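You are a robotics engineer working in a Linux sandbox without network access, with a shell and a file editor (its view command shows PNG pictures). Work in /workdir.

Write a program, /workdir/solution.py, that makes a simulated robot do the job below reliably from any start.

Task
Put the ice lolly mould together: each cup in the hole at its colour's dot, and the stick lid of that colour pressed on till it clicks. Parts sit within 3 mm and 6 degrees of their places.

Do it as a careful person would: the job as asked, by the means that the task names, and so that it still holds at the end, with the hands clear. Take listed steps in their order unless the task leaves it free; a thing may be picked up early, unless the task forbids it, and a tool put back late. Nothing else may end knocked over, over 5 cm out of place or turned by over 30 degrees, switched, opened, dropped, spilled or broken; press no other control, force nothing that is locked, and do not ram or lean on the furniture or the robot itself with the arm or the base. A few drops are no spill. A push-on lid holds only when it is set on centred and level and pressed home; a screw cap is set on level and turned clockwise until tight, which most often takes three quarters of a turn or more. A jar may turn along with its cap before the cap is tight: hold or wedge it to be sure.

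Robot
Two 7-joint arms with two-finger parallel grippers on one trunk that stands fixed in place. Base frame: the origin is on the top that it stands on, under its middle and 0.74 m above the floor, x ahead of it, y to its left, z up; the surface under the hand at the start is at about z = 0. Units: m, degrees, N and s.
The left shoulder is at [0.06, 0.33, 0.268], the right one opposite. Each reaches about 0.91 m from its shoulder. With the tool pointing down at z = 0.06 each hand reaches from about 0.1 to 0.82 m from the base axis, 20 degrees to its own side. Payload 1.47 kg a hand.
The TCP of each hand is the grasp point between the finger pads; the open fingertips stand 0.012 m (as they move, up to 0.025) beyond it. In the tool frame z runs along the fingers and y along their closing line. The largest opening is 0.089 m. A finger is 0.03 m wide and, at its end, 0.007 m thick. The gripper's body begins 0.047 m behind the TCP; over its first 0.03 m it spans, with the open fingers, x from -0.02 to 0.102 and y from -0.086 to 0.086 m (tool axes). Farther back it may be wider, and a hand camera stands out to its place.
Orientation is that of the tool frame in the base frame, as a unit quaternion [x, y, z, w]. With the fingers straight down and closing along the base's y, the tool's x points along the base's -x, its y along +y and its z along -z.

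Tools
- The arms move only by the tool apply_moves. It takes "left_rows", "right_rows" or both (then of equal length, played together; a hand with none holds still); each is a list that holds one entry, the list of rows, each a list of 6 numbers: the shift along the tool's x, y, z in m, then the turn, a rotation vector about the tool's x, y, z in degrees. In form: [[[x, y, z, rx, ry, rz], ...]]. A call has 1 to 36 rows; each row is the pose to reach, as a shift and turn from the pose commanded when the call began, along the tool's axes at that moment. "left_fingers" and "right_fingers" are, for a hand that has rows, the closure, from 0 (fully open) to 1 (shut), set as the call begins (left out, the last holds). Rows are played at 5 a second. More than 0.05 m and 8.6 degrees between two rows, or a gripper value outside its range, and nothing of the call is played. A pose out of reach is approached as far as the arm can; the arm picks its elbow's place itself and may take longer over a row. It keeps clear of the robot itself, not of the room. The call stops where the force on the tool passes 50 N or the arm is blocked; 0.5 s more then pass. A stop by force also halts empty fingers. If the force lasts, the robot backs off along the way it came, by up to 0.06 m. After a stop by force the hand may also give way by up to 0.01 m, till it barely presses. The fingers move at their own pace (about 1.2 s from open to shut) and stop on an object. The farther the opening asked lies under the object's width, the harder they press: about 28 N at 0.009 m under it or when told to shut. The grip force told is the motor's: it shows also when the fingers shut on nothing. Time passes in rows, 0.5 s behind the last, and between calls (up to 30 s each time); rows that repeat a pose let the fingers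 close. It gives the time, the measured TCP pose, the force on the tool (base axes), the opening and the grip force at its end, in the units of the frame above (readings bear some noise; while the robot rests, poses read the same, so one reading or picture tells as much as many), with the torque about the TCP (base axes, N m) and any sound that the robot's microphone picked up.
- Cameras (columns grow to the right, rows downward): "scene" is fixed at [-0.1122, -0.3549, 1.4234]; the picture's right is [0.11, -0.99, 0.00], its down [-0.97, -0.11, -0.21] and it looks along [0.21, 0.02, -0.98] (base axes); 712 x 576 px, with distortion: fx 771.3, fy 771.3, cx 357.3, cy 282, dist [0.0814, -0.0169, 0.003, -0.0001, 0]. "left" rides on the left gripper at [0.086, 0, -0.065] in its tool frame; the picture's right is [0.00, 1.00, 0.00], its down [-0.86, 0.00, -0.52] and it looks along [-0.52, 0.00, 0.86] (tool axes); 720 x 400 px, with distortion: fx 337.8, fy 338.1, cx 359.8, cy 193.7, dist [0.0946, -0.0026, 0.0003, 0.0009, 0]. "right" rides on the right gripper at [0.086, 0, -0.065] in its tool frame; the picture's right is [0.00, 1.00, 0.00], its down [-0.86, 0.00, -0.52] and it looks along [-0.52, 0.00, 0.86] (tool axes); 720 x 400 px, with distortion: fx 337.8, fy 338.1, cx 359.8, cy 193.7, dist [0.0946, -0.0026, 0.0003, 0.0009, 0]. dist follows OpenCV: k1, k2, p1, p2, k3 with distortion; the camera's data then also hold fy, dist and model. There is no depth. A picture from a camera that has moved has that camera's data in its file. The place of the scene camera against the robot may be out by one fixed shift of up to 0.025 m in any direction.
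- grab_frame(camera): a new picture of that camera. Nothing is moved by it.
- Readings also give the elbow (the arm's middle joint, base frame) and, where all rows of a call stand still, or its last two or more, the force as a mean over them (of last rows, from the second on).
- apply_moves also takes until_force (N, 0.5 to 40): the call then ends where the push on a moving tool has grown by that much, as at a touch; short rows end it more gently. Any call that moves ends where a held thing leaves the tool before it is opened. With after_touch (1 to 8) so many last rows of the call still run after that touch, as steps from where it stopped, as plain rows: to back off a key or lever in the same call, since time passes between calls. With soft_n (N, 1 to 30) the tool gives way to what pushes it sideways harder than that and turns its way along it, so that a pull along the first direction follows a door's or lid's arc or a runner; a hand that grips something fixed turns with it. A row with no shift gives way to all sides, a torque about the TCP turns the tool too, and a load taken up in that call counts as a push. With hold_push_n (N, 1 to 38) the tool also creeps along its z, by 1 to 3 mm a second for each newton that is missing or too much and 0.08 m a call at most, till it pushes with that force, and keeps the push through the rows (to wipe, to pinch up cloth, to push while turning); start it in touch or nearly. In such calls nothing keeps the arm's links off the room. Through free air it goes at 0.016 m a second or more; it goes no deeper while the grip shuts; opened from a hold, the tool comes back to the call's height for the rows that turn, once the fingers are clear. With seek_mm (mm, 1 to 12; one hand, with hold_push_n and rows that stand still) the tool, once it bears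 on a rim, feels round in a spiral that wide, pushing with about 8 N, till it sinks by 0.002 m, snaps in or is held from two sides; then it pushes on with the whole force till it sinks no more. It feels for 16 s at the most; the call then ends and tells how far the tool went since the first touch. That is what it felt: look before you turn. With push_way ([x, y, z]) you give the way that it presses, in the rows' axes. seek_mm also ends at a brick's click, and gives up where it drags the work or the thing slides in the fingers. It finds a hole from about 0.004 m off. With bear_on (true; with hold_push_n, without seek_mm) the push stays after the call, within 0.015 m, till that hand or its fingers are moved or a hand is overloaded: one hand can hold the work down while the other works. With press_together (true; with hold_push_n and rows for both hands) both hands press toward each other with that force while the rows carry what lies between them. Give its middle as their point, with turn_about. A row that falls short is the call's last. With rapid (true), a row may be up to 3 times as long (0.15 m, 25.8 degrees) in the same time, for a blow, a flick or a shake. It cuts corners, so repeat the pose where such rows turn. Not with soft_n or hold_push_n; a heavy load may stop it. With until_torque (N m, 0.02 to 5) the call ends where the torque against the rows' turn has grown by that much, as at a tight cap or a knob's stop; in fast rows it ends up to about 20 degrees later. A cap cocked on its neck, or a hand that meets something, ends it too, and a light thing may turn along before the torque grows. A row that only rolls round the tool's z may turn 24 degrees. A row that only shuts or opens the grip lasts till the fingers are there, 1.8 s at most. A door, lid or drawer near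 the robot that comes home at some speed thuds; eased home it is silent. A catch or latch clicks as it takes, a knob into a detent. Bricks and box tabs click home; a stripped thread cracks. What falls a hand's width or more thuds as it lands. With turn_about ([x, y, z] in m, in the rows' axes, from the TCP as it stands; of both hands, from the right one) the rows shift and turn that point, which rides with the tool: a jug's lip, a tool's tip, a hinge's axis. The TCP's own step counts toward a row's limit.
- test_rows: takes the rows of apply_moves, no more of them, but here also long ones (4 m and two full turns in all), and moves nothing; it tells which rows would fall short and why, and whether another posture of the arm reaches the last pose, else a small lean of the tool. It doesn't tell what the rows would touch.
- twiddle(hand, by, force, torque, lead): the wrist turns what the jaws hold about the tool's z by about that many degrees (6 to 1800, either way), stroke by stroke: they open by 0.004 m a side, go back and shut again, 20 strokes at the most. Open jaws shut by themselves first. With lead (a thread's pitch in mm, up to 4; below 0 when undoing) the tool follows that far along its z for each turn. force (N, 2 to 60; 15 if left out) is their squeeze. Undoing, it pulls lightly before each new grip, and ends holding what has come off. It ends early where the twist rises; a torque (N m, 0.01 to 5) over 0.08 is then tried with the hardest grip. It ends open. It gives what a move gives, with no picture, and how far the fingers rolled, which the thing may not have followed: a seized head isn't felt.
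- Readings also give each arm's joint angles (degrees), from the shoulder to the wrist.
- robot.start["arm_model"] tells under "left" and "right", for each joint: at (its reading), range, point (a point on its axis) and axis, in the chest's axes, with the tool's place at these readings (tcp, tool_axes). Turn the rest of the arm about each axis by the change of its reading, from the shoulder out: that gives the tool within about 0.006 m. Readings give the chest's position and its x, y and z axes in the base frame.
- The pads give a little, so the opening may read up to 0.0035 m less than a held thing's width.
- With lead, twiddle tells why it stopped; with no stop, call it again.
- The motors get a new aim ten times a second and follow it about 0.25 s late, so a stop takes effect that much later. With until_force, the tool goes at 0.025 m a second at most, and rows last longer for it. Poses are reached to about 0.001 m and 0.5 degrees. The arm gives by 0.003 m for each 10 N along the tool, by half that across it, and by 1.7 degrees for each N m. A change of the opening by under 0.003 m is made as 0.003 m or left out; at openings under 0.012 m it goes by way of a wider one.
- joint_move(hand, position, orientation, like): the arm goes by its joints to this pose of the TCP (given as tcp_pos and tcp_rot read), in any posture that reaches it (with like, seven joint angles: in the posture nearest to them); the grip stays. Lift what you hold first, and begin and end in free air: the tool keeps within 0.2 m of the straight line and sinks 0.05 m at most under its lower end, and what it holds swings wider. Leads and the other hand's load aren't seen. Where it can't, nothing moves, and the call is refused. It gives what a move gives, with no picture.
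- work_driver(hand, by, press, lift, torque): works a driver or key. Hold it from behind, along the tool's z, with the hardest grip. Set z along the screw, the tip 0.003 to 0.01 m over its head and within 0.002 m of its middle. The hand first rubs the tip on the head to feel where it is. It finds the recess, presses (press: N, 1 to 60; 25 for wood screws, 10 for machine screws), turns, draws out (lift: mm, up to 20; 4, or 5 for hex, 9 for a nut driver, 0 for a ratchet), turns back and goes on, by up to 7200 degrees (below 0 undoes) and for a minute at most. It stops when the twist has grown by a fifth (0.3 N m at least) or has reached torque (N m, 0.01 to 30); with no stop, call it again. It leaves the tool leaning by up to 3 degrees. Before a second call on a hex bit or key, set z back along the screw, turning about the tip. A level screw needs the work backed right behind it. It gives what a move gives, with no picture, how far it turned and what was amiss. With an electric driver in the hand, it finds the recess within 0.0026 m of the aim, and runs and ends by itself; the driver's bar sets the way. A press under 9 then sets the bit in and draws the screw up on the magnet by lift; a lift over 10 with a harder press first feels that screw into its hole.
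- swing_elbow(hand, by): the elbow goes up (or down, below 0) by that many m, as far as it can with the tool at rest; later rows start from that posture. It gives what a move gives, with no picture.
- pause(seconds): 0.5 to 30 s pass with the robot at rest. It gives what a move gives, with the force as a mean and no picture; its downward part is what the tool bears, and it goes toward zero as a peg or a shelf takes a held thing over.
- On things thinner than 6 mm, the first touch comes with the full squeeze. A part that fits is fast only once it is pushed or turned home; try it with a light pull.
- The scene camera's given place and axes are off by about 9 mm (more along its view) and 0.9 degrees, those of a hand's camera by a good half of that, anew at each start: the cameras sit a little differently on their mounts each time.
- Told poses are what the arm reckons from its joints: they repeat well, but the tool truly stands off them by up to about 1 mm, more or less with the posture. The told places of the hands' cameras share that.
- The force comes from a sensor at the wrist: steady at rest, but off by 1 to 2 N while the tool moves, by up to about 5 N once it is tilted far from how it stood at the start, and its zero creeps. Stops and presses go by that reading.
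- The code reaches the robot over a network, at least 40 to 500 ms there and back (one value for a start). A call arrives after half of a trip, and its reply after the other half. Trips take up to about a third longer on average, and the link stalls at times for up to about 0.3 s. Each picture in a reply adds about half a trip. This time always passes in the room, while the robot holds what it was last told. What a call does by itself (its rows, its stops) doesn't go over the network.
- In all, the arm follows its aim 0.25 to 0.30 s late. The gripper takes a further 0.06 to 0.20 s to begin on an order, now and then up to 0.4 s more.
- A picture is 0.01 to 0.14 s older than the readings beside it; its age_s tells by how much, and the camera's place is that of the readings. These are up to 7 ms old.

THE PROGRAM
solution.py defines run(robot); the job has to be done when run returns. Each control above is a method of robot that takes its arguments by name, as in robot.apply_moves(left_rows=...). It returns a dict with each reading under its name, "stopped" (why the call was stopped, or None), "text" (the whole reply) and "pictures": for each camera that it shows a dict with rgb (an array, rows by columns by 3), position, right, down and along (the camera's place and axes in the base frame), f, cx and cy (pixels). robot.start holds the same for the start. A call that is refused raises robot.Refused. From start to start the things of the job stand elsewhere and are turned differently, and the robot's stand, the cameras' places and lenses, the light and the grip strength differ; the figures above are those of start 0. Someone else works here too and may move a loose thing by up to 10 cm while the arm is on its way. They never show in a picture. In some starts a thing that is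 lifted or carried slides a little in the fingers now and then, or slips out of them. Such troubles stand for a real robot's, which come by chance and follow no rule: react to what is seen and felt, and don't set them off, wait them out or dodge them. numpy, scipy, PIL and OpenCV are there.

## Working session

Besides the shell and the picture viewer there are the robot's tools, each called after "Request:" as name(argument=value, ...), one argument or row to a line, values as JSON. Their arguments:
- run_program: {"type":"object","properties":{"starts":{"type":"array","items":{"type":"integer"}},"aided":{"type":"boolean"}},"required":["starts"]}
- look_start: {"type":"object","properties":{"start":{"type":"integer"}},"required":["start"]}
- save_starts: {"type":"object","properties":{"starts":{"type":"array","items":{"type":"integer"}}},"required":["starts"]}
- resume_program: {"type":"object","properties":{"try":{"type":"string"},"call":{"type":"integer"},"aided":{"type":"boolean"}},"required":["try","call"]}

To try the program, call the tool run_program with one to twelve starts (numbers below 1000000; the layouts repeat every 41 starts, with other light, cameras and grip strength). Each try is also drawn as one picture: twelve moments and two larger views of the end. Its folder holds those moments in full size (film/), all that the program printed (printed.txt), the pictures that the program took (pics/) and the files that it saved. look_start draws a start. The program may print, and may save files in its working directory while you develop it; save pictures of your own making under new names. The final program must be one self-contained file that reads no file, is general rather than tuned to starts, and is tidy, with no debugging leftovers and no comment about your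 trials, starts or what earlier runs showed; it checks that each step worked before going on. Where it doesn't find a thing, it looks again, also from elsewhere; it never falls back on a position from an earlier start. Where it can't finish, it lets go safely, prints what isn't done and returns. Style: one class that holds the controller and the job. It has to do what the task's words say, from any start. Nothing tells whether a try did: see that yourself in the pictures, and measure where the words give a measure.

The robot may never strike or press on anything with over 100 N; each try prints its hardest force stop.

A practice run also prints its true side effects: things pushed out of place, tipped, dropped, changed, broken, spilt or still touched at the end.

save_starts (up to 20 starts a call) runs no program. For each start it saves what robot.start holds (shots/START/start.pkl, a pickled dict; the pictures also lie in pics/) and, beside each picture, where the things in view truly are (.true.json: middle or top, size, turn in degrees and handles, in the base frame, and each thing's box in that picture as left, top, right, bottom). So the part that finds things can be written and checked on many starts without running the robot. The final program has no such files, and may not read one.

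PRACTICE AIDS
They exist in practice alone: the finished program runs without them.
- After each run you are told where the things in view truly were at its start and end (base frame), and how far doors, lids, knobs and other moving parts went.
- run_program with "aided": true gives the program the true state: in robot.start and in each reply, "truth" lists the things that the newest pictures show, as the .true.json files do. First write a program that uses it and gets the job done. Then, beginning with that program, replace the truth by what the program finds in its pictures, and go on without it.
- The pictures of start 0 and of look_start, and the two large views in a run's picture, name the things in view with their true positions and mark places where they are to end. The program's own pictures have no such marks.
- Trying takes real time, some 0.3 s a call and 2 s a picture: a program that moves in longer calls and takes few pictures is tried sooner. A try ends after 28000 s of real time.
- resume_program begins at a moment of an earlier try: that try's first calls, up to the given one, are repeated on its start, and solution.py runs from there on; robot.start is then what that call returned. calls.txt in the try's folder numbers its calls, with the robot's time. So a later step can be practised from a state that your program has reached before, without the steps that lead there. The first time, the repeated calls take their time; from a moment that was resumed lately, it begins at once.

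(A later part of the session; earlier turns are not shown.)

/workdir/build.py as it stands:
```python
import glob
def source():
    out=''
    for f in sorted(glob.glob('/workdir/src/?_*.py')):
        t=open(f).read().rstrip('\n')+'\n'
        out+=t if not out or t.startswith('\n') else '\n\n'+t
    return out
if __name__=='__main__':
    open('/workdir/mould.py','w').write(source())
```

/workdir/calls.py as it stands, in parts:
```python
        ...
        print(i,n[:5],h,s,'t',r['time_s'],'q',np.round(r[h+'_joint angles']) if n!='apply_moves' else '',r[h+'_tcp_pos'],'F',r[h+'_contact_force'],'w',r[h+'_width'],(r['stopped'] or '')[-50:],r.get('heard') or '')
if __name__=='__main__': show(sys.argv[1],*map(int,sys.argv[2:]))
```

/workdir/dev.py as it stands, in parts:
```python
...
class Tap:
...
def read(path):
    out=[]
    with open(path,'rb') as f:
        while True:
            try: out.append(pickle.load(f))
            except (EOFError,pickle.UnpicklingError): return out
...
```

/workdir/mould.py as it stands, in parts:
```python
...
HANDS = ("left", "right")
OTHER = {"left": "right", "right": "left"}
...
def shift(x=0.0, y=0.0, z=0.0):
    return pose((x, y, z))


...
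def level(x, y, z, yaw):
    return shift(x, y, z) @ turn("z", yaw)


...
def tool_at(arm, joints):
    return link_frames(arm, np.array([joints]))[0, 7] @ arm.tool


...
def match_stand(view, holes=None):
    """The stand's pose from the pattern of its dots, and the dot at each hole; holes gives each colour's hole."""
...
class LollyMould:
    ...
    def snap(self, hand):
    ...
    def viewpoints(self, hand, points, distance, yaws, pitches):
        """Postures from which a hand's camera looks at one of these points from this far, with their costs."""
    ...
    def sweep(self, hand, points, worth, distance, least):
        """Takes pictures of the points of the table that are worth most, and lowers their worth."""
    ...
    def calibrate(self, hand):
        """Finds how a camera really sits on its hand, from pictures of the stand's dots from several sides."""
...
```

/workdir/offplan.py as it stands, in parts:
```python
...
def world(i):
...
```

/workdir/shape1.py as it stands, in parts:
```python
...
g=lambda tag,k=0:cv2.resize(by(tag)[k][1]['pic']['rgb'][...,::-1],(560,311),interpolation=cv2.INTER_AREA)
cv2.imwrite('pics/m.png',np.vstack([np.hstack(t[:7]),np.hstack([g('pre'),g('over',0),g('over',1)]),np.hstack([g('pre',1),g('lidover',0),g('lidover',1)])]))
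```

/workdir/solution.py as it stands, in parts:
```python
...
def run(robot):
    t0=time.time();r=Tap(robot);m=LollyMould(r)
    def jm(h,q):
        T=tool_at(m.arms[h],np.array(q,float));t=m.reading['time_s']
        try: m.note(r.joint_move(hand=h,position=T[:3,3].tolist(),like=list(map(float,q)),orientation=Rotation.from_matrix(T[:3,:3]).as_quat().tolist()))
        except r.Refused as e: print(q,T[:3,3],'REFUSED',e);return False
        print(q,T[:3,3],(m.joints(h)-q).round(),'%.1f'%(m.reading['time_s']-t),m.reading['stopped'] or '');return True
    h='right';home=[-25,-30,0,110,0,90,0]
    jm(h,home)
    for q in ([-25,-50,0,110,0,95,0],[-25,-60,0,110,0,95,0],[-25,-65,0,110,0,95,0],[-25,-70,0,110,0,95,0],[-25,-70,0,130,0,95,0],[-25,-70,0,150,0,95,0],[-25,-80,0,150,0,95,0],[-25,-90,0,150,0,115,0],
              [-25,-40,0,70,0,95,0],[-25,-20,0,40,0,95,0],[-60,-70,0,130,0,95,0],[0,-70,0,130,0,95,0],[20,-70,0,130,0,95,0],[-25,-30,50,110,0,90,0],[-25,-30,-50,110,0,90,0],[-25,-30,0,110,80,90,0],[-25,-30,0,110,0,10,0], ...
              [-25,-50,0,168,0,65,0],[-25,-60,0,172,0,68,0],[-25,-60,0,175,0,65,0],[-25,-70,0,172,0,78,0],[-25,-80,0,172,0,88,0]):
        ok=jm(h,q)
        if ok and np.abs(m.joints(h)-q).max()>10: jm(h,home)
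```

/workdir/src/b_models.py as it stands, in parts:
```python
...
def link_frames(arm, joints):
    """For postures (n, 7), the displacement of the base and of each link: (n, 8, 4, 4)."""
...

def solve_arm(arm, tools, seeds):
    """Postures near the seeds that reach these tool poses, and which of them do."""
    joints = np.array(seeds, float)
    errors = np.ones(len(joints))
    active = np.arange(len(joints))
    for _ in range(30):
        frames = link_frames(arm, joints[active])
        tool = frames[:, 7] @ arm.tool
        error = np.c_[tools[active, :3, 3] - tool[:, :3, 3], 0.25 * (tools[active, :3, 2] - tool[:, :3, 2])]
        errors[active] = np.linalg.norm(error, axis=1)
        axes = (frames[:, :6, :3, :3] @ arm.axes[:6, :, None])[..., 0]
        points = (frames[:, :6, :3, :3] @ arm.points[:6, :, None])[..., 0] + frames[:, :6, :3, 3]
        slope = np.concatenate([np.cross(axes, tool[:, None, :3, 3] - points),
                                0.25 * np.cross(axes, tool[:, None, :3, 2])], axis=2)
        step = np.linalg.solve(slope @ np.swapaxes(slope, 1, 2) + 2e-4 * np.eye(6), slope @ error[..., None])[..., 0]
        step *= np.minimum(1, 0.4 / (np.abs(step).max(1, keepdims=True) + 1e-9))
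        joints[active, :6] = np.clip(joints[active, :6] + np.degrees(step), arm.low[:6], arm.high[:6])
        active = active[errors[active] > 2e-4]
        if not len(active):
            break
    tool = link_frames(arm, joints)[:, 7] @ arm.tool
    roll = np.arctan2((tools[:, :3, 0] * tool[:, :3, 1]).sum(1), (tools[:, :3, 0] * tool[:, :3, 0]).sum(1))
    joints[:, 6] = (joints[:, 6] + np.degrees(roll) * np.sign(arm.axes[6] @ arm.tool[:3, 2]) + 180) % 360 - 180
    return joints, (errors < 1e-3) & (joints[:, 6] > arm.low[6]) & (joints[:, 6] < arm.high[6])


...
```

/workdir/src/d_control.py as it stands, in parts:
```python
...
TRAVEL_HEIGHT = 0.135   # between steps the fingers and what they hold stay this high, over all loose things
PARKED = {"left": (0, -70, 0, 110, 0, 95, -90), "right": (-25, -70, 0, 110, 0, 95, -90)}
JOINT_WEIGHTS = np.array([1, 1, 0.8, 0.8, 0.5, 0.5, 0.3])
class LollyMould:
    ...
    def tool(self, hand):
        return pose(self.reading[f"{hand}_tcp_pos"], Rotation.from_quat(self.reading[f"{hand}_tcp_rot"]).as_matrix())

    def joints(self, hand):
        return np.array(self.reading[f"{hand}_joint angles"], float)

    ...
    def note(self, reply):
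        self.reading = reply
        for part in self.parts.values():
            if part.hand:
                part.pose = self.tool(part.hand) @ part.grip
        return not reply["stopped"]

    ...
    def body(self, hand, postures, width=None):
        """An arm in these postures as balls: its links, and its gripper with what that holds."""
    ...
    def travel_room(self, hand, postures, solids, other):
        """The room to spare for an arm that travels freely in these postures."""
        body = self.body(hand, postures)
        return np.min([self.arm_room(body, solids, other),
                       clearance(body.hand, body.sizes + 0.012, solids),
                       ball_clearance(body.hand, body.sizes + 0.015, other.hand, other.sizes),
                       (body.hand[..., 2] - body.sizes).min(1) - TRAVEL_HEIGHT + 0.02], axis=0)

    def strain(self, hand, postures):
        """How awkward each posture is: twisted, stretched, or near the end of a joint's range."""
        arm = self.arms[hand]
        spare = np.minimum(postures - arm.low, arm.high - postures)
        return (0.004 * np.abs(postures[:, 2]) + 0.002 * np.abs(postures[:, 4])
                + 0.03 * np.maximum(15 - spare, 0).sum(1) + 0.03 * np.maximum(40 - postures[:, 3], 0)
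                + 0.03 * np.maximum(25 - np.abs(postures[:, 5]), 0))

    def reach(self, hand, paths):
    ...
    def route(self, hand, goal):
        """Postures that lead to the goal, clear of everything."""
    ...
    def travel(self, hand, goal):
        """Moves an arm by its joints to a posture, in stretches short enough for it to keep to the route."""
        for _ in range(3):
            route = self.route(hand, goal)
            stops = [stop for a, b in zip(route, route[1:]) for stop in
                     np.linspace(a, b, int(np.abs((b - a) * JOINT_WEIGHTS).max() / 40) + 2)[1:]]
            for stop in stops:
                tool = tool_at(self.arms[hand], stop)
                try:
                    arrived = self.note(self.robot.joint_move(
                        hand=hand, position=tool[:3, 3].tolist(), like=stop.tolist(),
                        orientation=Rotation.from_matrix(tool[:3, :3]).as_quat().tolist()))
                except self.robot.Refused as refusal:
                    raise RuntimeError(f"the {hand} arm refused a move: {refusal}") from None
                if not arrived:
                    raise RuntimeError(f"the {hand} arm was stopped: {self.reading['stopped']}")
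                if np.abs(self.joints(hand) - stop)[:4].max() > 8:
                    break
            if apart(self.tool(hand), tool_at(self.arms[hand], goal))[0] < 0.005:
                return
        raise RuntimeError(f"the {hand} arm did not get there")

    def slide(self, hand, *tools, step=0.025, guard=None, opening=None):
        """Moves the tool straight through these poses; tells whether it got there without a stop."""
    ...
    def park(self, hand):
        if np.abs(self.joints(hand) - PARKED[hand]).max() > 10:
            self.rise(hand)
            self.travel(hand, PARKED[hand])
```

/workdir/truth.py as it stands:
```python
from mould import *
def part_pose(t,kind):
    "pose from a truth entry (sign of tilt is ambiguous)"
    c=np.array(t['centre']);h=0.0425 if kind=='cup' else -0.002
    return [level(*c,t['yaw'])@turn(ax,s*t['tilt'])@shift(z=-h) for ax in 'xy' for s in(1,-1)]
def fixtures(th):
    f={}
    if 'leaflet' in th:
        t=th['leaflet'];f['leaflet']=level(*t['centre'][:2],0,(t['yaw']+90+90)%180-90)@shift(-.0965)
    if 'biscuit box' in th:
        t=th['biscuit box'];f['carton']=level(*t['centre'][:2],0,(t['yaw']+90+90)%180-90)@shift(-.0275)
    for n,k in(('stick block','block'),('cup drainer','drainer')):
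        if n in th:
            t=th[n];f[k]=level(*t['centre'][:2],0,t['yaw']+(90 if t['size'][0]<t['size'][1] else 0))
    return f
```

Request:
run_program(
  starts=[12],
)

```text
start 12: the program ran to its end; ended at 54 s after 26 calls; force stops 0; side effects: none; picture: runs/009_start12/film.png
truly, at the start (base frame, m): lolly stand middle [0.205, 0.022, 0.033], turned 167.0 degrees; red lolly cup middle [0.242, 0.201, 0.043], turned 35.0 degrees; yellow lolly cup middle [0.406, 0.463, 0.043], turned 160.0 degrees; blue lolly cup middle [0.497, 0.322, 0.043], turned -66.0 degrees; green lolly cup middle [0.339, 0.174, 0.043], turned -143.0 degrees; purple lolly cup middle [0.34, 0.363, 0.048], turned -90.0 degrees; orange lolly cup middle [0.27, 0.277, 0.048], turned -90.0 degrees; red stick lid middle [0.442, 0.002, 0.02], turned -74.0 degrees; yellow stick lid middle [0.308, -0.309, 0.054], turned 121.0 degrees; blue stick lid middle [0.169, -0.173, 0.02], turned -51.0 degrees; green stick lid middle [0.324, -0.171, 0.054], turned -118.0 degrees; purple stick lid middle [0.408, -0.312, 0.054], turned -118.0 degrees; orange stick lid middle [0.386, -0.204, 0.054], turned -118.0 degrees; stick block middle [0.366, -0.242, 0.028], turned -118.0 degrees; leaflet middle [0.65, 0.153, 0.133], turned -88.0 degrees; cup drainer middle [0.34, 0.32, 0.012], turned -90.0 degrees
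truly, at the end (base frame, m): lolly stand middle [0.205, 0.022, 0.033], turned 167.0 degrees; red lolly cup middle [0.242, 0.201, 0.043], turned 35.0 degrees; yellow lolly cup middle [0.406, 0.463, 0.043], turned 160.0 degrees; blue lolly cup middle [0.497, 0.322, 0.043], turned -66.0 degrees; green lolly cup middle [0.339, 0.174, 0.043], turned -143.0 degrees; purple lolly cup middle [0.34, 0.363, 0.048], turned -90.0 degrees; orange lolly cup middle [0.27, 0.277, 0.048], turned -90.0 degrees; red stick lid middle [0.442, 0.002, 0.02], turned -74.0 degrees; yellow stick lid middle [0.308, -0.309, 0.054], turned 121.0 degrees; blue stick lid middle [0.169, -0.173, 0.02], turned -51.0 degrees; green stick lid middle [0.324, -0.171, 0.054], turned -118.0 degrees; purple stick lid middle [0.408, -0.312, 0.054], turned -118.0 degrees; orange stick lid middle [0.386, -0.204, 0.054], turned -118.0 degrees; stick block middle [0.366, -0.242, 0.028], turned -118.0 degrees; cup drainer middle [0.34, 0.32, 0.012], turned -90.0 degrees
[-25, -30, 0, 110, 0, 90, 0] [ 0.37 -0.47  0.45] [ 1. -0. -1.  0. -0. -0.  0.] 4.1 
[-25, -50, 0, 110, 0, 95, 0] [ 0.28 -0.43  0.54] [ 1. -0. -0.  0. -1. -0.  1.] 2.2 
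[-25, -60, 0, 110, 0, 95, 0] [ 0.23 -0.41  0.58] [ 1.  0.  0. -0. -1.  0.  1.] 1.1 
[-25, -65, 0, 110, 0, 95, 0] [ 0.21 -0.4   0.6 ] [ 2.  0.  0.  0. -1. -0.  1.] 1.0 
[-25, -70, 0, 110, 0, 95, 0] [ 0.18 -0.39  0.61] [ 2.  0.  0.  0. -1. -0.  1.] 1.2 
[-25, -70, 0, 130, 0, 95, 0] [ 0.22 -0.4   0.46] [-0.  0. -0.  0.  0. -0.  0.] 2.2 
[-25, -70, 0, 150, 0, 95, 0] [ 0.21 -0.4   0.31] [ 0. -0. -0.  0. -0.  0.  0.] 1.3 
[-25, -80, 0, 150, 0, 95, 0] [ 0.2  -0.39  0.34] [ 0.  0.  0.  0. -0.  0.  1.] 1.2 
[-25, -90, 0, 150, 0, 115, 0] [ 0.12 -0.36  0.32] REFUSED it found no way there; nothing moved
[-25, -40, 0, 70, 0, 95, 0] [ 0.24 -0.42  0.78] [ 1.  0.  0. -1. -1.  0.  1.] 2.8 
[-25, -20, 0, 40, 0, 95, 0] [ 0.29 -0.44  0.87] [ 2. -0. -0.  0. -1. -0.  0.] 1.7 
[-60, -70, 0, 130, 0, 95, 0] [ 0.15 -0.48  0.46] [ 2.  0. -0.  0. -1.  0.  1.] 2.7 
[0, -70, 0, 130, 0, 95, 0] [ 0.23 -0.33  0.46] [ 0. -0. -0.  0.  0.  0. -0.] 2.1 
[20, -70, 0, 130, 0, 95, 0] [ 0.22 -0.27  0.46] [-1.  0.  0.  0.  0.  0. -0.] 1.3 
[-25, -30, 50, 110, 0, 90, 0] [ 0.39 -0.15  0.38] [-1. -0.  0. -0.  0.  0. -0.] 1.9 
[-25, -30, -50, 110, 0, 90, 0] [ 0.13 -0.69  0.38] [-1.  0.  1.  0.  0. -0. -0.] 2.9 
[-25, -30, 0, 110, 80, 90, 0] [ 0.44 -0.24  0.65] [ 1. -0. -1.  0. -0. -1. -0.] 3.3 
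[-25, -30, 0, 110, 0, 10, 0] [ 0.49 -0.53  0.76] [-0.  0.  0.  0. -0.  0.  0.] 2.5 
[-25, -30, 0, 110, 0, -30, 0] [ 0.39 -0.48  0.9 ] [-0. -0.  0.  0.  0.  0.  0.] 1.7 
[-25, -30, 0, 110, 0, 140, 0] [ 0.17 -0.38  0.45] [ 1.  0. -1.  0. -0. -0.  0.] 4.2 
[-25, -30, 0, 110, 0, 90, 168] [ 0.37 -0.47  0.45] [-2.  0.  1.  0.  1.  0. -1.] 4.2 
[-25, -50, 0, 168, 0, 65, 0] [ 0.25 -0.42  0.15] [-0.  0.  0.  0.  0. -0. -0.] 4.2 
[-25, -60, 0, 172, 0, 68, 0] [ 0.24 -0.41  0.16] [-0.  0.  0.  0.  0. -0. -0.] 1.2 
[-25, -60, 0, 175, 0, 65, 0] [ 0.23 -0.41  0.14] [-0.  0. -0. -0.  0. -0. -0.] 0.9 
[-25, -70, 0, 172, 0, 78, 0] [ 0.21 -0.4   0.18] [-0.  0. -0.  0.  0.  0. -0.] 1.2 
[-25, -80, 0, 172, 0, 88, 0] [ 0.19 -0.39  0.19] [ 0.  0. -0.  0. -0. -0. -0.] 1.1
```

```bash
cd /workdir; python - <<'EOF'
s=open('solution.py').read()
s=s[:s.index("    h='right';home")]+'''    h='right';home=[-25,-30,0,110,0,90,0]
    jm(h,home)
    def pair(a,b):
        if np.abs(m.joints(h)-a).max()>5:
            for k in(1,2,3):
                q=m.joints(h)+(np.array(a)-m.joints(h))/(4-k);T=tool_at(m.arms[h],q)
                try:m.note(r.joint_move(hand=h,position=T[:3,3].tolist(),like=q.tolist(),orientation=Rotation.from_matrix(T[:3,:3]).as_quat().tolist()))
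                except r.Refused: pass
        print('from',m.joints(h).round(),end=' ');jm(h,b)
    pair([7,-38,2,106,11,96,0],[-25,-70,0,110,0,95,0])
    pair([7,-38,2,106,11,96,-106],[-25,-70,0,110,0,95,-90])
    pair([-25,-62,0,110,0,95,-90],[-25,-70,0,110,0,95,-90])
    pair([-25,-43,0,96,0,95,0],[-25,-70,0,110,0,95,0])
    pair([-25,-43,0,96,0,95,-90],[-25,-70,0,110,0,95,-90])
    pair([-25,-43,0,96,0,95,90],[-25,-70,0,110,0,95,90])
    pair([7,-38,2,106,11,96,-106],[-25,-55,0,125,0,95,-90])
    pair([7,-38,2,106,11,96,-106],[-25,-70,0,135,0,95,-90])
    pair([7,-18,2,96,11,96,-106],[-25,-20,0,60,0,95,-90])
    pair([7,-10,0,110,0,80,0],[-25,-10,40,110,70,50,100])
    pair([7,-10,0,110,0,80,0],[7,-10,0,110,80,20,-80])
    pair([7,-10,0,110,30,15,0],[7,-10,0,110,100,15,-70])
    pair([7,-10,0,110,30,25,0],[7,-10,0,110,30,-25,0])
    pair([7,-5,0,110,0,80,0],[47,-5,-40,110,0,80,0])
'''
open('solution.py','w').write(s)
import cv2,numpy as np
ims=[cv2.resize(cv2.imread(f'shots/{i}/pics/000_scene.png'),(237,192),interpolation=cv2.INTER_AREA) for i in range(42)]
cv2.imwrite('pics/m.png',np.vstack([np.hstack(ims[i:i+7]) for i in range(0,42,7)]))
EOF
```

```text
(no output)
```

Request:
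run_program(
  starts=[12],
)

```text
start 12: the program ran to its end; ended at 103 s after 57 calls; force stops 0; side effects: none; picture: runs/010_start12/film.png
truly, at the start (base frame, m): lolly stand middle [0.205, 0.022, 0.033], turned 167.0 degrees; red lolly cup middle [0.242, 0.201, 0.043], turned 35.0 degrees; yellow lolly cup middle [0.406, 0.463, 0.043], turned 160.0 degrees; blue lolly cup middle [0.497, 0.322, 0.043], turned -66.0 degrees; green lolly cup middle [0.339, 0.174, 0.043], turned -143.0 degrees; purple lolly cup middle [0.34, 0.363, 0.048], turned -90.0 degrees; orange lolly cup middle [0.27, 0.277, 0.048], turned -90.0 degrees; red stick lid middle [0.442, 0.002, 0.02], turned -74.0 degrees; yellow stick lid middle [0.308, -0.309, 0.054], turned 121.0 degrees; blue stick lid middle [0.169, -0.173, 0.02], turned -51.0 degrees; green stick lid middle [0.324, -0.171, 0.054], turned -118.0 degrees; purple stick lid middle [0.408, -0.312, 0.054], turned -118.0 degrees; orange stick lid middle [0.386, -0.204, 0.054], turned -118.0 degrees; stick block middle [0.366, -0.242, 0.028], turned -118.0 degrees; leaflet middle [0.65, 0.153, 0.133], turned -88.0 degrees; cup drainer middle [0.34, 0.32, 0.012], turned -90.0 degrees
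truly, at the end (base frame, m): lolly stand middle [0.205, 0.022, 0.033], turned 167.0 degrees; red lolly cup middle [0.242, 0.201, 0.043], turned 35.0 degrees; yellow lolly cup middle [0.406, 0.463, 0.043], turned 160.0 degrees; blue lolly cup middle [0.497, 0.322, 0.043], turned -66.0 degrees; green lolly cup middle [0.339, 0.174, 0.043], turned -143.0 degrees; purple lolly cup middle [0.34, 0.363, 0.048], turned -90.0 degrees; orange lolly cup middle [0.27, 0.277, 0.048], turned -90.0 degrees; red stick lid middle [0.442, 0.002, 0.02], turned -74.0 degrees; yellow stick lid middle [0.308, -0.309, 0.054], turned 121.0 degrees; blue stick lid middle [0.169, -0.173, 0.02], turned -51.0 degrees; green stick lid middle [0.324, -0.171, 0.054], turned -118.0 degrees; purple stick lid middle [0.408, -0.312, 0.054], turned -118.0 degrees; orange stick lid middle [0.386, -0.204, 0.054], turned -118.0 degrees; stick block middle [0.366, -0.242, 0.028], turned -118.0 degrees; cup drainer middle [0.34, 0.32, 0.012], turned -90.0 degrees
[-25, -30, 0, 110, 0, 90, 0] [ 0.37 -0.47  0.45] [ 1. -0. -1.  0. -0. -0.  0.] 4.1 
from [  7. -38.   2. 106.  11.  96.   0.] [-25, -70, 0, 110, 0, 95, 0] [ 0.18 -0.39  0.61] [119.  14.  12. -10. -59.  54.  74.] 2.6 
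from [   8.  -38.    2.  106.   11.   96. -106.] [-25, -70, 0, 110, 0, 95, -90] [ 0.18 -0.39  0.61] REFUSED it found no way there; nothing moved
from [-22. -62.  -0. 110.  -2.  95. -88.] [-25, -70, 0, 110, 0, 95, -90] [ 0.18 -0.39  0.61] [-0. -0.  0.  0. -0. -0. -0.] 1.1 
from [-25. -43.  -0.  96.  -0.  95.   0.] [-25, -70, 0, 110, 0, 95, 0] [ 0.18 -0.39  0.61] [ 88.   8.  10.  -6. -49.  33.  58.] 2.6 
from [-22. -43.  -1.  96.  -1.  95. -89.] [-25, -70, 0, 110, 0, 95, -90] [ 0.18 -0.39  0.61] [111.  12.  12.  -9. -57.  48.  70.] 3.0 
from [-26. -43.   0.  96.   1.  95.  90.] [-25, -70, 0, 110, 0, 95, 90] [ 0.18 -0.39  0.61] [ 95.   9.  11.  -7. -52.  38.  61.] 2.8 
from [   8.  -38.    2.  106.   11.   96. -106.] [-25, -55, 0, 125, 0, 95, -90] [ 0.26 -0.42  0.45] [ 0. -0. -0.  0.  0. -0.  0.] 1.7 
from [   7.  -38.    2.  106.   11.   96. -106.] [-25, -70, 0, 135, 0, 95, -90] [ 0.22 -0.4   0.43] [-2. -0.  0.  0.  1.  0. -2.] 1.6 
from [   8.  -18.    1.   96.   11.   96. -106.] [-25, -20, 0, 60, 0, 95, -90] [ 0.37 -0.47  0.75] [ 2. -0. -1.  0. -1. -0.  1.] 2.5 
from [  6. -10.   1. 110.  -0.  80.   0.] [-25, -10, 40, 110, 70, 50, 100] [ 0.57 -0.04  0.46] [ 4.  0. -4.  0. -1. -0.  0.] 3.7 
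from [  6. -10.   1. 110.   0.  80.  -0.] [7, -10, 0, 110, 80, 20, -80] [ 0.66 -0.24  0.54] [ 3.  0. -2.  0.  0. -0. -0.] 2.6 
from [  6. -10.   1. 110.  30.  15.   0.] [7, -10, 0, 110, 100, 15, -70] [ 0.66 -0.27  0.54] [-1.  0.  0. -0.  1.  0. -1.] 2.2 
from [  7. -10.   0. 110.  31.  25.  -0.] [7, -10, 0, 110, 30, -25, 0] [ 0.63 -0.35  0.7 ] [ 4.  0. -4. -0.  1.  0. -1.] 1.9 
from [  3.  -5.   4. 110.   0.  80.  -0.] [47, -5, -40, 110, 0, 80, 0] [ 0.49 -0.28  0.29] [-4.  0.  4.  0.  0. -0. -0.] 1.7
```

View /workdir/pics/m.png

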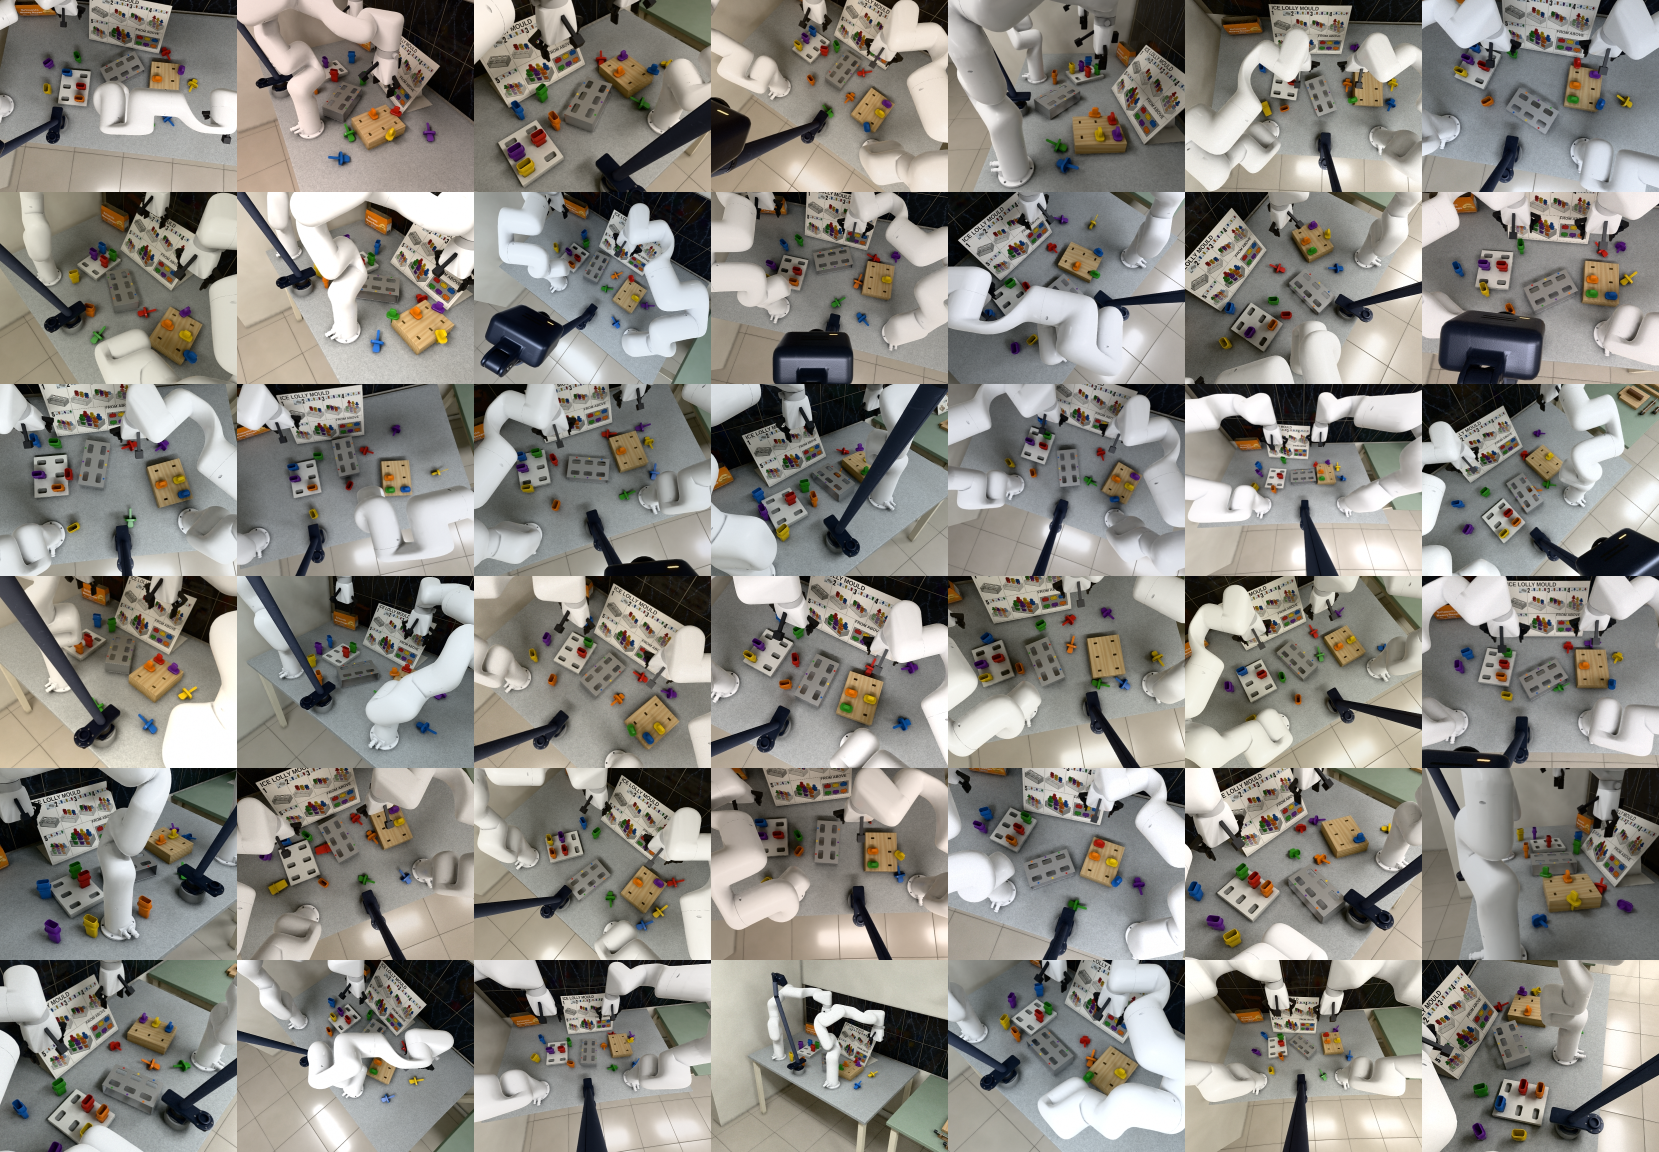

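```bash
cd /workdir; python - <<'EOF'
s=open('/workdir/src/d_control.py').read()
s=s.replace('''PARKED = {"left": (0, -70, 0, 110, 0, 95, -90), "right": (-25, -70, 0, 110, 0, 95, -90)}''','''PARKED = {"left": (3, -22, 0, 72, 0, 80, 0), "right": (-65, -22, 0, 95, 0, 90, 0)}''')
s=s.replace('''                       (body.hand[..., 2] - body.sizes).min(1) - TRAVEL_HEIGHT + 0.02], axis=0)''','''                       (body.hand[..., 2] - body.sizes).min(1) - TRAVEL_HEIGHT + 0.02,
                       wrist_lead(self.arms[hand], postures) - 0.02], axis=0)''')
s=s.replace('''                + 0.03 * np.maximum(25 - np.abs(postures[:, 5]), 0))''','''                + 0.03 * np.maximum(25 - np.abs(postures[:, 5]), 0)
                + 20 * np.maximum(0.1 - wrist_lead(arm, postures), 0))''')
s=s.replace('''            stops = [stop for a, b in zip(route, route[1:]) for stop in
                     np.linspace(a, b, int(np.abs((b - a) * JOINT_WEIGHTS).max() / 40) + 2)[1:]]
''','''            stops = []
            for a, b in zip(route, route[1:]):
                stride = 40 if wrist_lead(self.arms[hand], np.linspace(a, b, 5)).min() > 0.08 else 12
                stops += list(np.linspace(a, b, int(np.abs((b - a) * JOINT_WEIGHTS).max() / stride) + 2)[1:])
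''')
open('/workdir/src/d_control.py','w').write(s)
s=open('/workdir/src/b_models.py').read()
s=s.replace('''def solve_arm(''','''def wrist_lead(arm, joints):
    """How far ahead of the shoulder's upright axis the wrist lies; behind it, the arm won't keep to a posture."""
    frames = link_frames(arm, joints)
    wrists = frames[:, 5, :3, :3] @ arm.points[5] + frames[:, 5, :3, 3] - arm.points[0]
    ahead = (wrists * frames[:, 1, :3, 0]).sum(1)
    return np.where(ahead > 0, np.hypot(wrists[:, 0], wrists[:, 1]), ahead)


def solve_arm(''')
open('/workdir/src/b_models.py','w').write(s)
EOF
cat > solution.py <<'EOF'
import sys;sys.path.insert(0,'/workdir')
from dev import *
from truth import *
def run(robot):
    t0=time.time();r=Tap(robot);m=LollyMould(r)
    for h in HANDS: m.slide(h,shift(z=max(0,.36-m.tool(h)[2,3]))@m.tool(h),step=.04)
    pts=np.array(list(product(np.arange(-.04,.63,.04),np.arange(-.8,.7,.04),[.03])))
    worth=np.where(pts[:,0]<.1,.3,1.)
    for h,sg in (('right',-1),('left',1)):
        w=worth*(pts[:,1]*sg>-.1);w0=w.copy()
        print(h,[len(match_stand(v)[1]) for v in m.sweep(h,pts,w,.43,18)],w.sum())
        worth=np.where(w0>0,w,worth)
    m.fixtures=fixtures(r.truth);t=r.truth['lolly stand'];m.stand=level(*t['centre'][:2],0,t['yaw'])
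    for h in HANDS:
        print(h,[len(match_stand(v)[1]) for v in m.calibrate(h)])
    print('real',time.time()-t0,r.spent,'calls',r.n,'sim',m.reading['time_s'])
EOF
python build.py; python - <<'EOF'
import sys;sys.argv=sys.argv[:1]
exec(open('/workdir/offplan.py').read())
m=world(3)
for h in HANDS: print(m.arms[h].points, wrist_lead(m.arms[h],np.array([PARKED[h],[0,-70,0,110,0,95,0]],float)),tool_at(m.arms[h],PARKED[h])[:3,3])
EOF
```

```text
[[ 0.06  0.33  0.27]
 [ 0.06  0.33  0.27]
 [ 0.06  0.33  0.56]
 [ 0.11  0.33  0.56]
 [ 0.04  0.33  0.9 ]
 [ 0.04  0.33  0.9 ]
 [-0.04  0.33  1.  ]] [ 0.15 -0.1 ] [0.45 0.31 0.74]
[[ 0.06 -0.33  0.27]
 [ 0.06 -0.33  0.27]
 [ 0.06 -0.33  0.56]
 [ 0.11 -0.33  0.56]
 [ 0.04 -0.33  0.9 ]
 [ 0.04 -0.33  0.9 ]
 [-0.04 -0.33  1.  ]] [ 0.24 -0.1 ] [ 0.22 -0.68  0.52]
```

Request:
run_program(
  starts=[0,17],
  aided=true,
)

```text
start 0: the program ran to its end; ended at 70 s after 46 calls; force stops 0; side effects: none; picture: runs/011_start0/film.png
truly, at the start (base frame, m): lolly stand middle [0.326, -0.311, 0.033], turned -56.0 degrees; red lolly cup middle [0.205, -0.097, 0.048], turned -89.0 degrees; yellow lolly cup middle [0.172, 0.085, 0.043], turned 8.0 degrees; blue lolly cup middle [0.274, -0.01, 0.048], turned -89.0 degrees; green lolly cup middle [0.373, -0.052, 0.043], turned 28.0 degrees; purple lolly cup middle [0.318, 0.103, 0.043], turned 136.0 degrees; orange lolly cup middle [0.135, -0.098, 0.048], turned -89.0 degrees; red stick lid middle [0.456, -0.554, 0.02], turned 117.0 degrees; yellow stick lid middle [0.284, -0.71, 0.02], turned 66.0 degrees; blue stick lid middle [0.079, -0.591, 0.02], turned 132.0 degrees; green stick lid middle [0.022, -0.482, 0.02], turned -141.0 degrees; purple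 stick lid middle [0.354, -0.635, 0.054], turned -10.0 degrees; orange stick lid middle [0.29, -0.507, 0.054], turned -90.0 degrees; leaflet middle [0.579, -0.313, 0.133], turned -96.0 degrees; biscuit box middle [0.65, 0.23, 0.055], turned -82.0 degrees; cup drainer middle [0.205, -0.054, 0.012], turned -89.0 degrees
truly, at the end (base frame, m): lolly stand middle [0.326, -0.311, 0.033], turned -56.0 degrees; red lolly cup middle [0.205, -0.097, 0.048], turned -89.0 degrees; yellow lolly cup middle [0.172, 0.085, 0.043], turned 8.0 degrees; blue lolly cup middle [0.274, -0.01, 0.048], turned -89.0 degrees; green lolly cup middle [0.373, -0.052, 0.043], turned 28.0 degrees; purple lolly cup middle [0.318, 0.103, 0.043], turned 136.0 degrees; orange lolly cup middle [0.135, -0.098, 0.048], turned -89.0 degrees; red stick lid middle [0.456, -0.554, 0.02], turned 117.0 degrees; yellow stick lid middle [0.284, -0.71, 0.02], turned 66.0 degrees; blue stick lid middle [0.079, -0.591, 0.02], turned 132.0 degrees; green stick lid middle [0.022, -0.482, 0.02], turned -141.0 degrees; purple stick lid middle [0.354, -0.635, 0.054], turned -10.0 degrees; orange stick lid middle [0.29, -0.507, 0.054], turned -90.0 degrees; leaflet middle [0.579, -0.313, 0.133], turned -96.0 degrees; stick block middle [0.29, -0.55, 0.028], turned -90.0 degrees; cup drainer middle [0.205, -0.054, 0.012], turned -89.0 degrees
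right [4, 4, 4] 118.94075
left [0] 163.238375
left [6, 6, 6, 6, 6]
right [6, 6, 6, 6, 6]
real 68.71108984947205 65.97628712654114 calls 46 sim 69.9

start 17: the program ran to its end; ended at 68 s after 43 calls; force stops 0; side effects: none; picture: runs/011_start17/film.png
truly, at the start (base frame, m): lolly stand middle [0.284, -0.177, 0.033], turned -173.0 degrees; red lolly cup middle [0.29, 0.077, 0.048], turned -90.0 degrees; yellow lolly cup middle [0.149, 0.181, 0.043], turned 105.0 degrees; blue lolly cup middle [0.409, 0.198, 0.043], turned -77.0 degrees; green lolly cup middle [0.333, -0.025, 0.043], turned -108.0 degrees; purple lolly cup middle [0.298, 0.213, 0.043], turned 177.0 degrees; orange lolly cup middle [0.23, -0.019, 0.043], turned 166.0 degrees; red stick lid middle [0.489, -0.402, 0.02], turned -32.0 degrees; yellow stick lid middle [0.29, -0.443, 0.054], turned -90.0 degrees; blue stick lid middle [0.328, -0.567, 0.02], turned 170.0 degrees; green stick lid middle [0.22, -0.357, 0.054], turned -90.0 degrees; purple stick lid middle [0.4, -0.472, 0.052], turned -110.0 degrees; orange stick lid middle [0.309, -0.231, 0.035], turned -69.0 degrees; stick block middle [0.29, -0.4, 0.028], turned -90.0 degrees; cup drainer middle [0.29, 0.12, 0.012], turned -90.0 degrees; leaflet middle [0.592, -0.069, 0.133], turned -83.0 degrees
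truly, at the end (base frame, m): lolly stand middle [0.284, -0.177, 0.033], turned -173.0 degrees; red lolly cup middle [0.29, 0.077, 0.048], turned -90.0 degrees; yellow lolly cup middle [0.149, 0.181, 0.043], turned 105.0 degrees; blue lolly cup middle [0.409, 0.198, 0.043], turned -77.0 degrees; green lolly cup middle [0.333, -0.025, 0.043], turned -108.0 degrees; purple lolly cup middle [0.298, 0.213, 0.043], turned 177.0 degrees; orange lolly cup middle [0.23, -0.019, 0.043], turned 166.0 degrees; red stick lid middle [0.489, -0.402, 0.02], turned -32.0 degrees; yellow stick lid middle [0.29, -0.443, 0.054], turned -90.0 degrees; blue stick lid middle [0.328, -0.567, 0.02], turned 170.0 degrees; green stick lid middle [0.22, -0.357, 0.054], turned -90.0 degrees; purple stick lid middle [0.4, -0.472, 0.052], turned -110.0 degrees; orange stick lid middle [0.309, -0.231, 0.035], turned -69.0 degrees; stick block middle [0.29, -0.4, 0.028], turned -90.0 degrees; leaflet middle [0.592, -0.069, 0.133], turned -83.0 degrees; cup drainer middle [0.29, 0.12, 0.012], turned -90.0 degrees
right [5, 2, 4] 118.94075
left [2] 163.238375
left [6, 6, 6, 5, 6]
right [6, 6, 6, 6, 6]
real 66.74074172973633 64.1953513622284 calls 43 sim 68.2
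```

```bash
cd /workdir; ls -l --time-style=full-iso runs/011_start*/log.pkl runs/011_start*/pics/000_left.png; cat > sheet.py <<'EOF'
import sys,glob,cv2,numpy as np
def sheet(ims,cols=3,w=600,out='/workdir/pics/m.png'):
    ims=[cv2.resize(i,(w,int(w*i.shape[0]/i.shape[1])),interpolation=cv2.INTER_AREA) if i.shape[1]!=w else i for i in ims]
    while len(ims)%cols: ims.append(ims[0]*0)
    cv2.imwrite(out,np.vstack([np.hstack(ims[i:i+cols]) for i in range(0,len(ims),cols)]))
if __name__=='__main__':
    ims=[]
    for a in sys.argv[1:]:
        d,*ns=a.split(':')
        fs=[f for f in sorted(glob.glob(f'/workdir/runs/{d}/pics/*.png')) if '000_' not in f]
        if ns: lo,hi=map(int,ns[0].split('-'));fs=[f for f in fs if lo<=int(f.split('/')[-1].split('_')[0])<=hi]
        for f in fs:
            im=cv2.imread(f);cv2.putText(im,f.split('/')[-1][:-4],(5,20),0,.7,(255,255,0),2);ims.append(im)
    sheet(ims,3 if len(ims)>4 else 2,600 if len(ims)>4 else 720)
EOF
python sheet.py 011_start0:1-22 011_start17:1-27
```

```text
-rw-r--r-- 1 agent agent 7602230 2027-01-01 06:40:33.623253623 +0000 runs/011_start0/log.pkl
-rw-r--r-- 1 agent agent  409330 1970-01-01 00:00:00.000000000 +0000 runs/011_start0/pics/000_left.png
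-rw-r--r-- 1 agent agent 7409269 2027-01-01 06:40:31.175253520 +0000 runs/011_start17/log.pkl
-rw-r--r-- 1 agent agent  421740 1970-01-01 00:00:00.000000000 +0000 runs/011_start17/pics/000_left.png
```

View /workdir/pics/m.png

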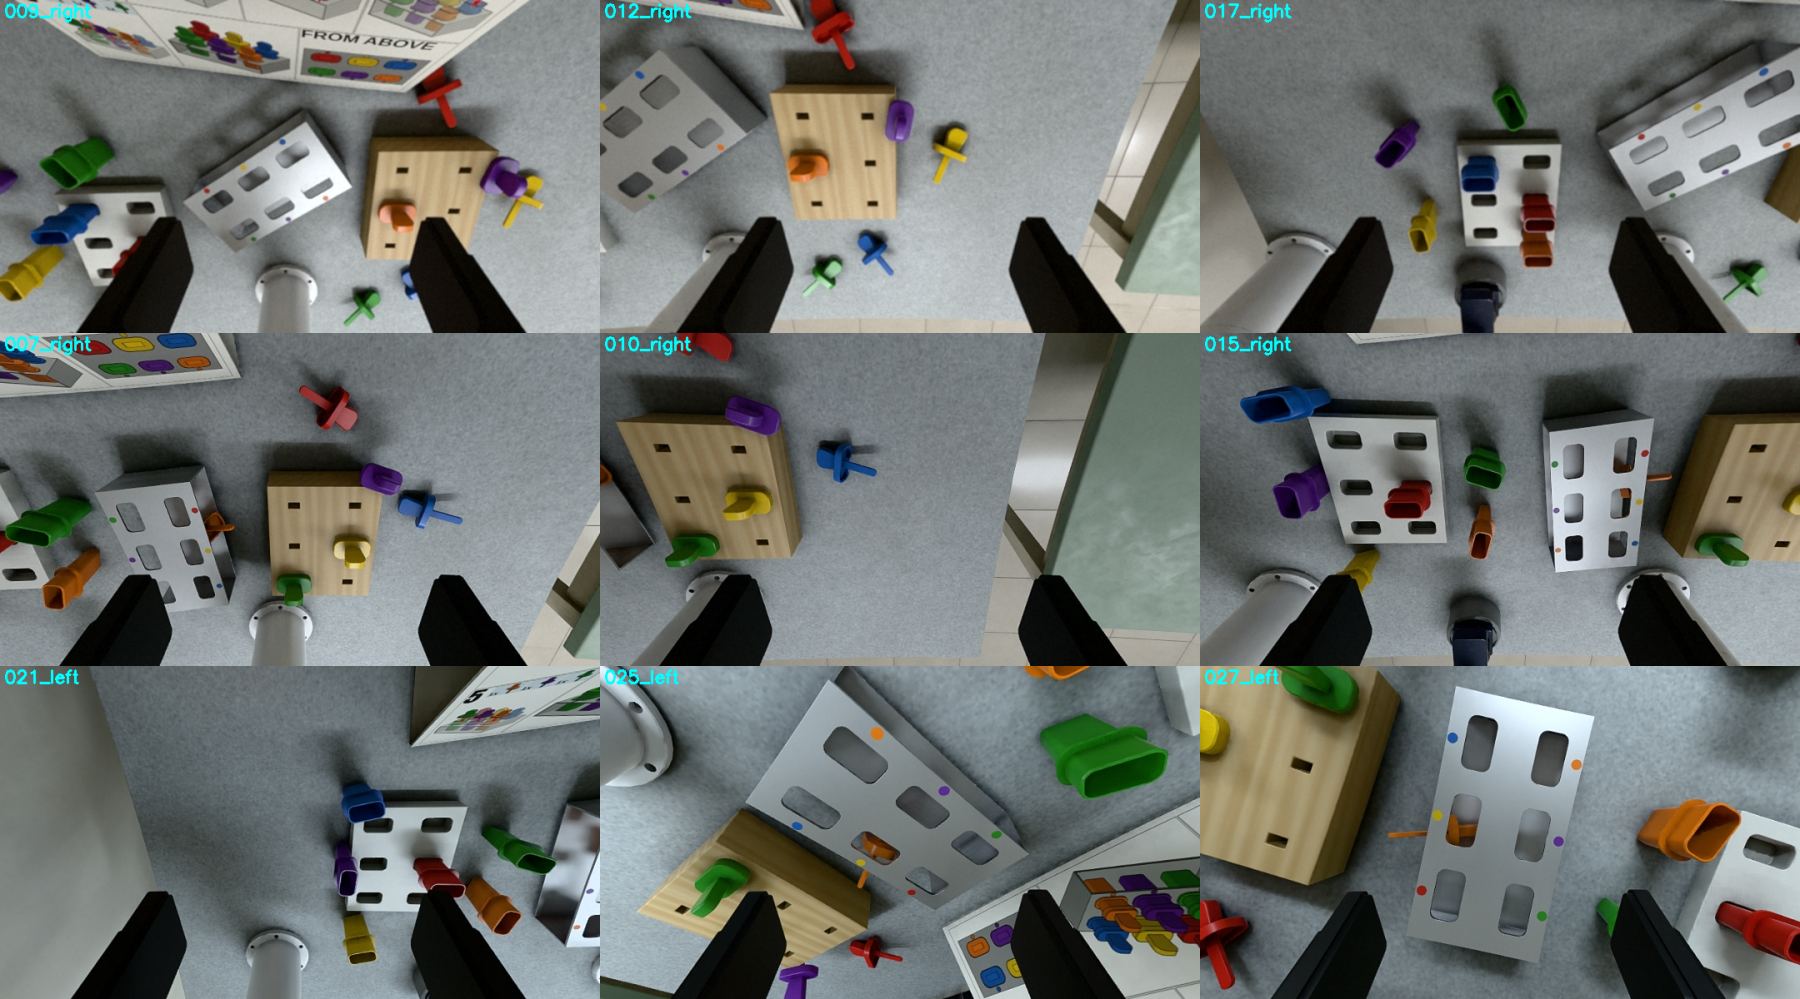

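```bash
cd /workdir; cat > solution.py <<'EOF'
import sys;sys.path.insert(0,'/workdir')
from dev import *
from truth import *
def run(robot):
    t0=time.time();r=Tap(robot);m=LollyMould(r)
    for h in HANDS: m.slide(h,shift(z=max(0,.36-m.tool(h)[2,3]))@m.tool(h),step=.04)
    for h,ys in (('right',(-.45,-.1)),('left',(.05,.33))):
        m.park(OTHER[h])
        for y in ys:
            sp=m.viewpoints(h,[(.42,y,0)],.66,(165,180,195),(38,))
            m.travel(h,min(sp,key=lambda s:s.cost).posture);m.snap(h)
    m.fixtures=fixtures(r.truth);t=r.truth['lolly stand'];m.stand=level(*t['centre'][:2],0,t['yaw'])
    pts=np.array(list(product(np.arange(-.04,.63,.04),np.arange(-.8,.7,.04),[.03])))
    worth=np.where(pts[:,0]<.1,.3,1.)*(pts[:,1]<m.fixtures['carton'][1,3]+.12 if 'carton' in m.fixtures else 1)
    for h,sg in (('left',1),('right',-1)):
        w=worth*(pts[:,1]*sg>-.1);w0=w.copy()
        print(h,[len(match_stand(v)[1]) for v in m.sweep(h,pts,w,.41,12)],[len(match_stand(v)[1]) for v in m.calibrate(h)])
        worth=np.where(w0>0,w,worth)
    print('real %.0f'%(time.time()-t0),'calls',r.n)
EOF
```

```text
(no output)
```

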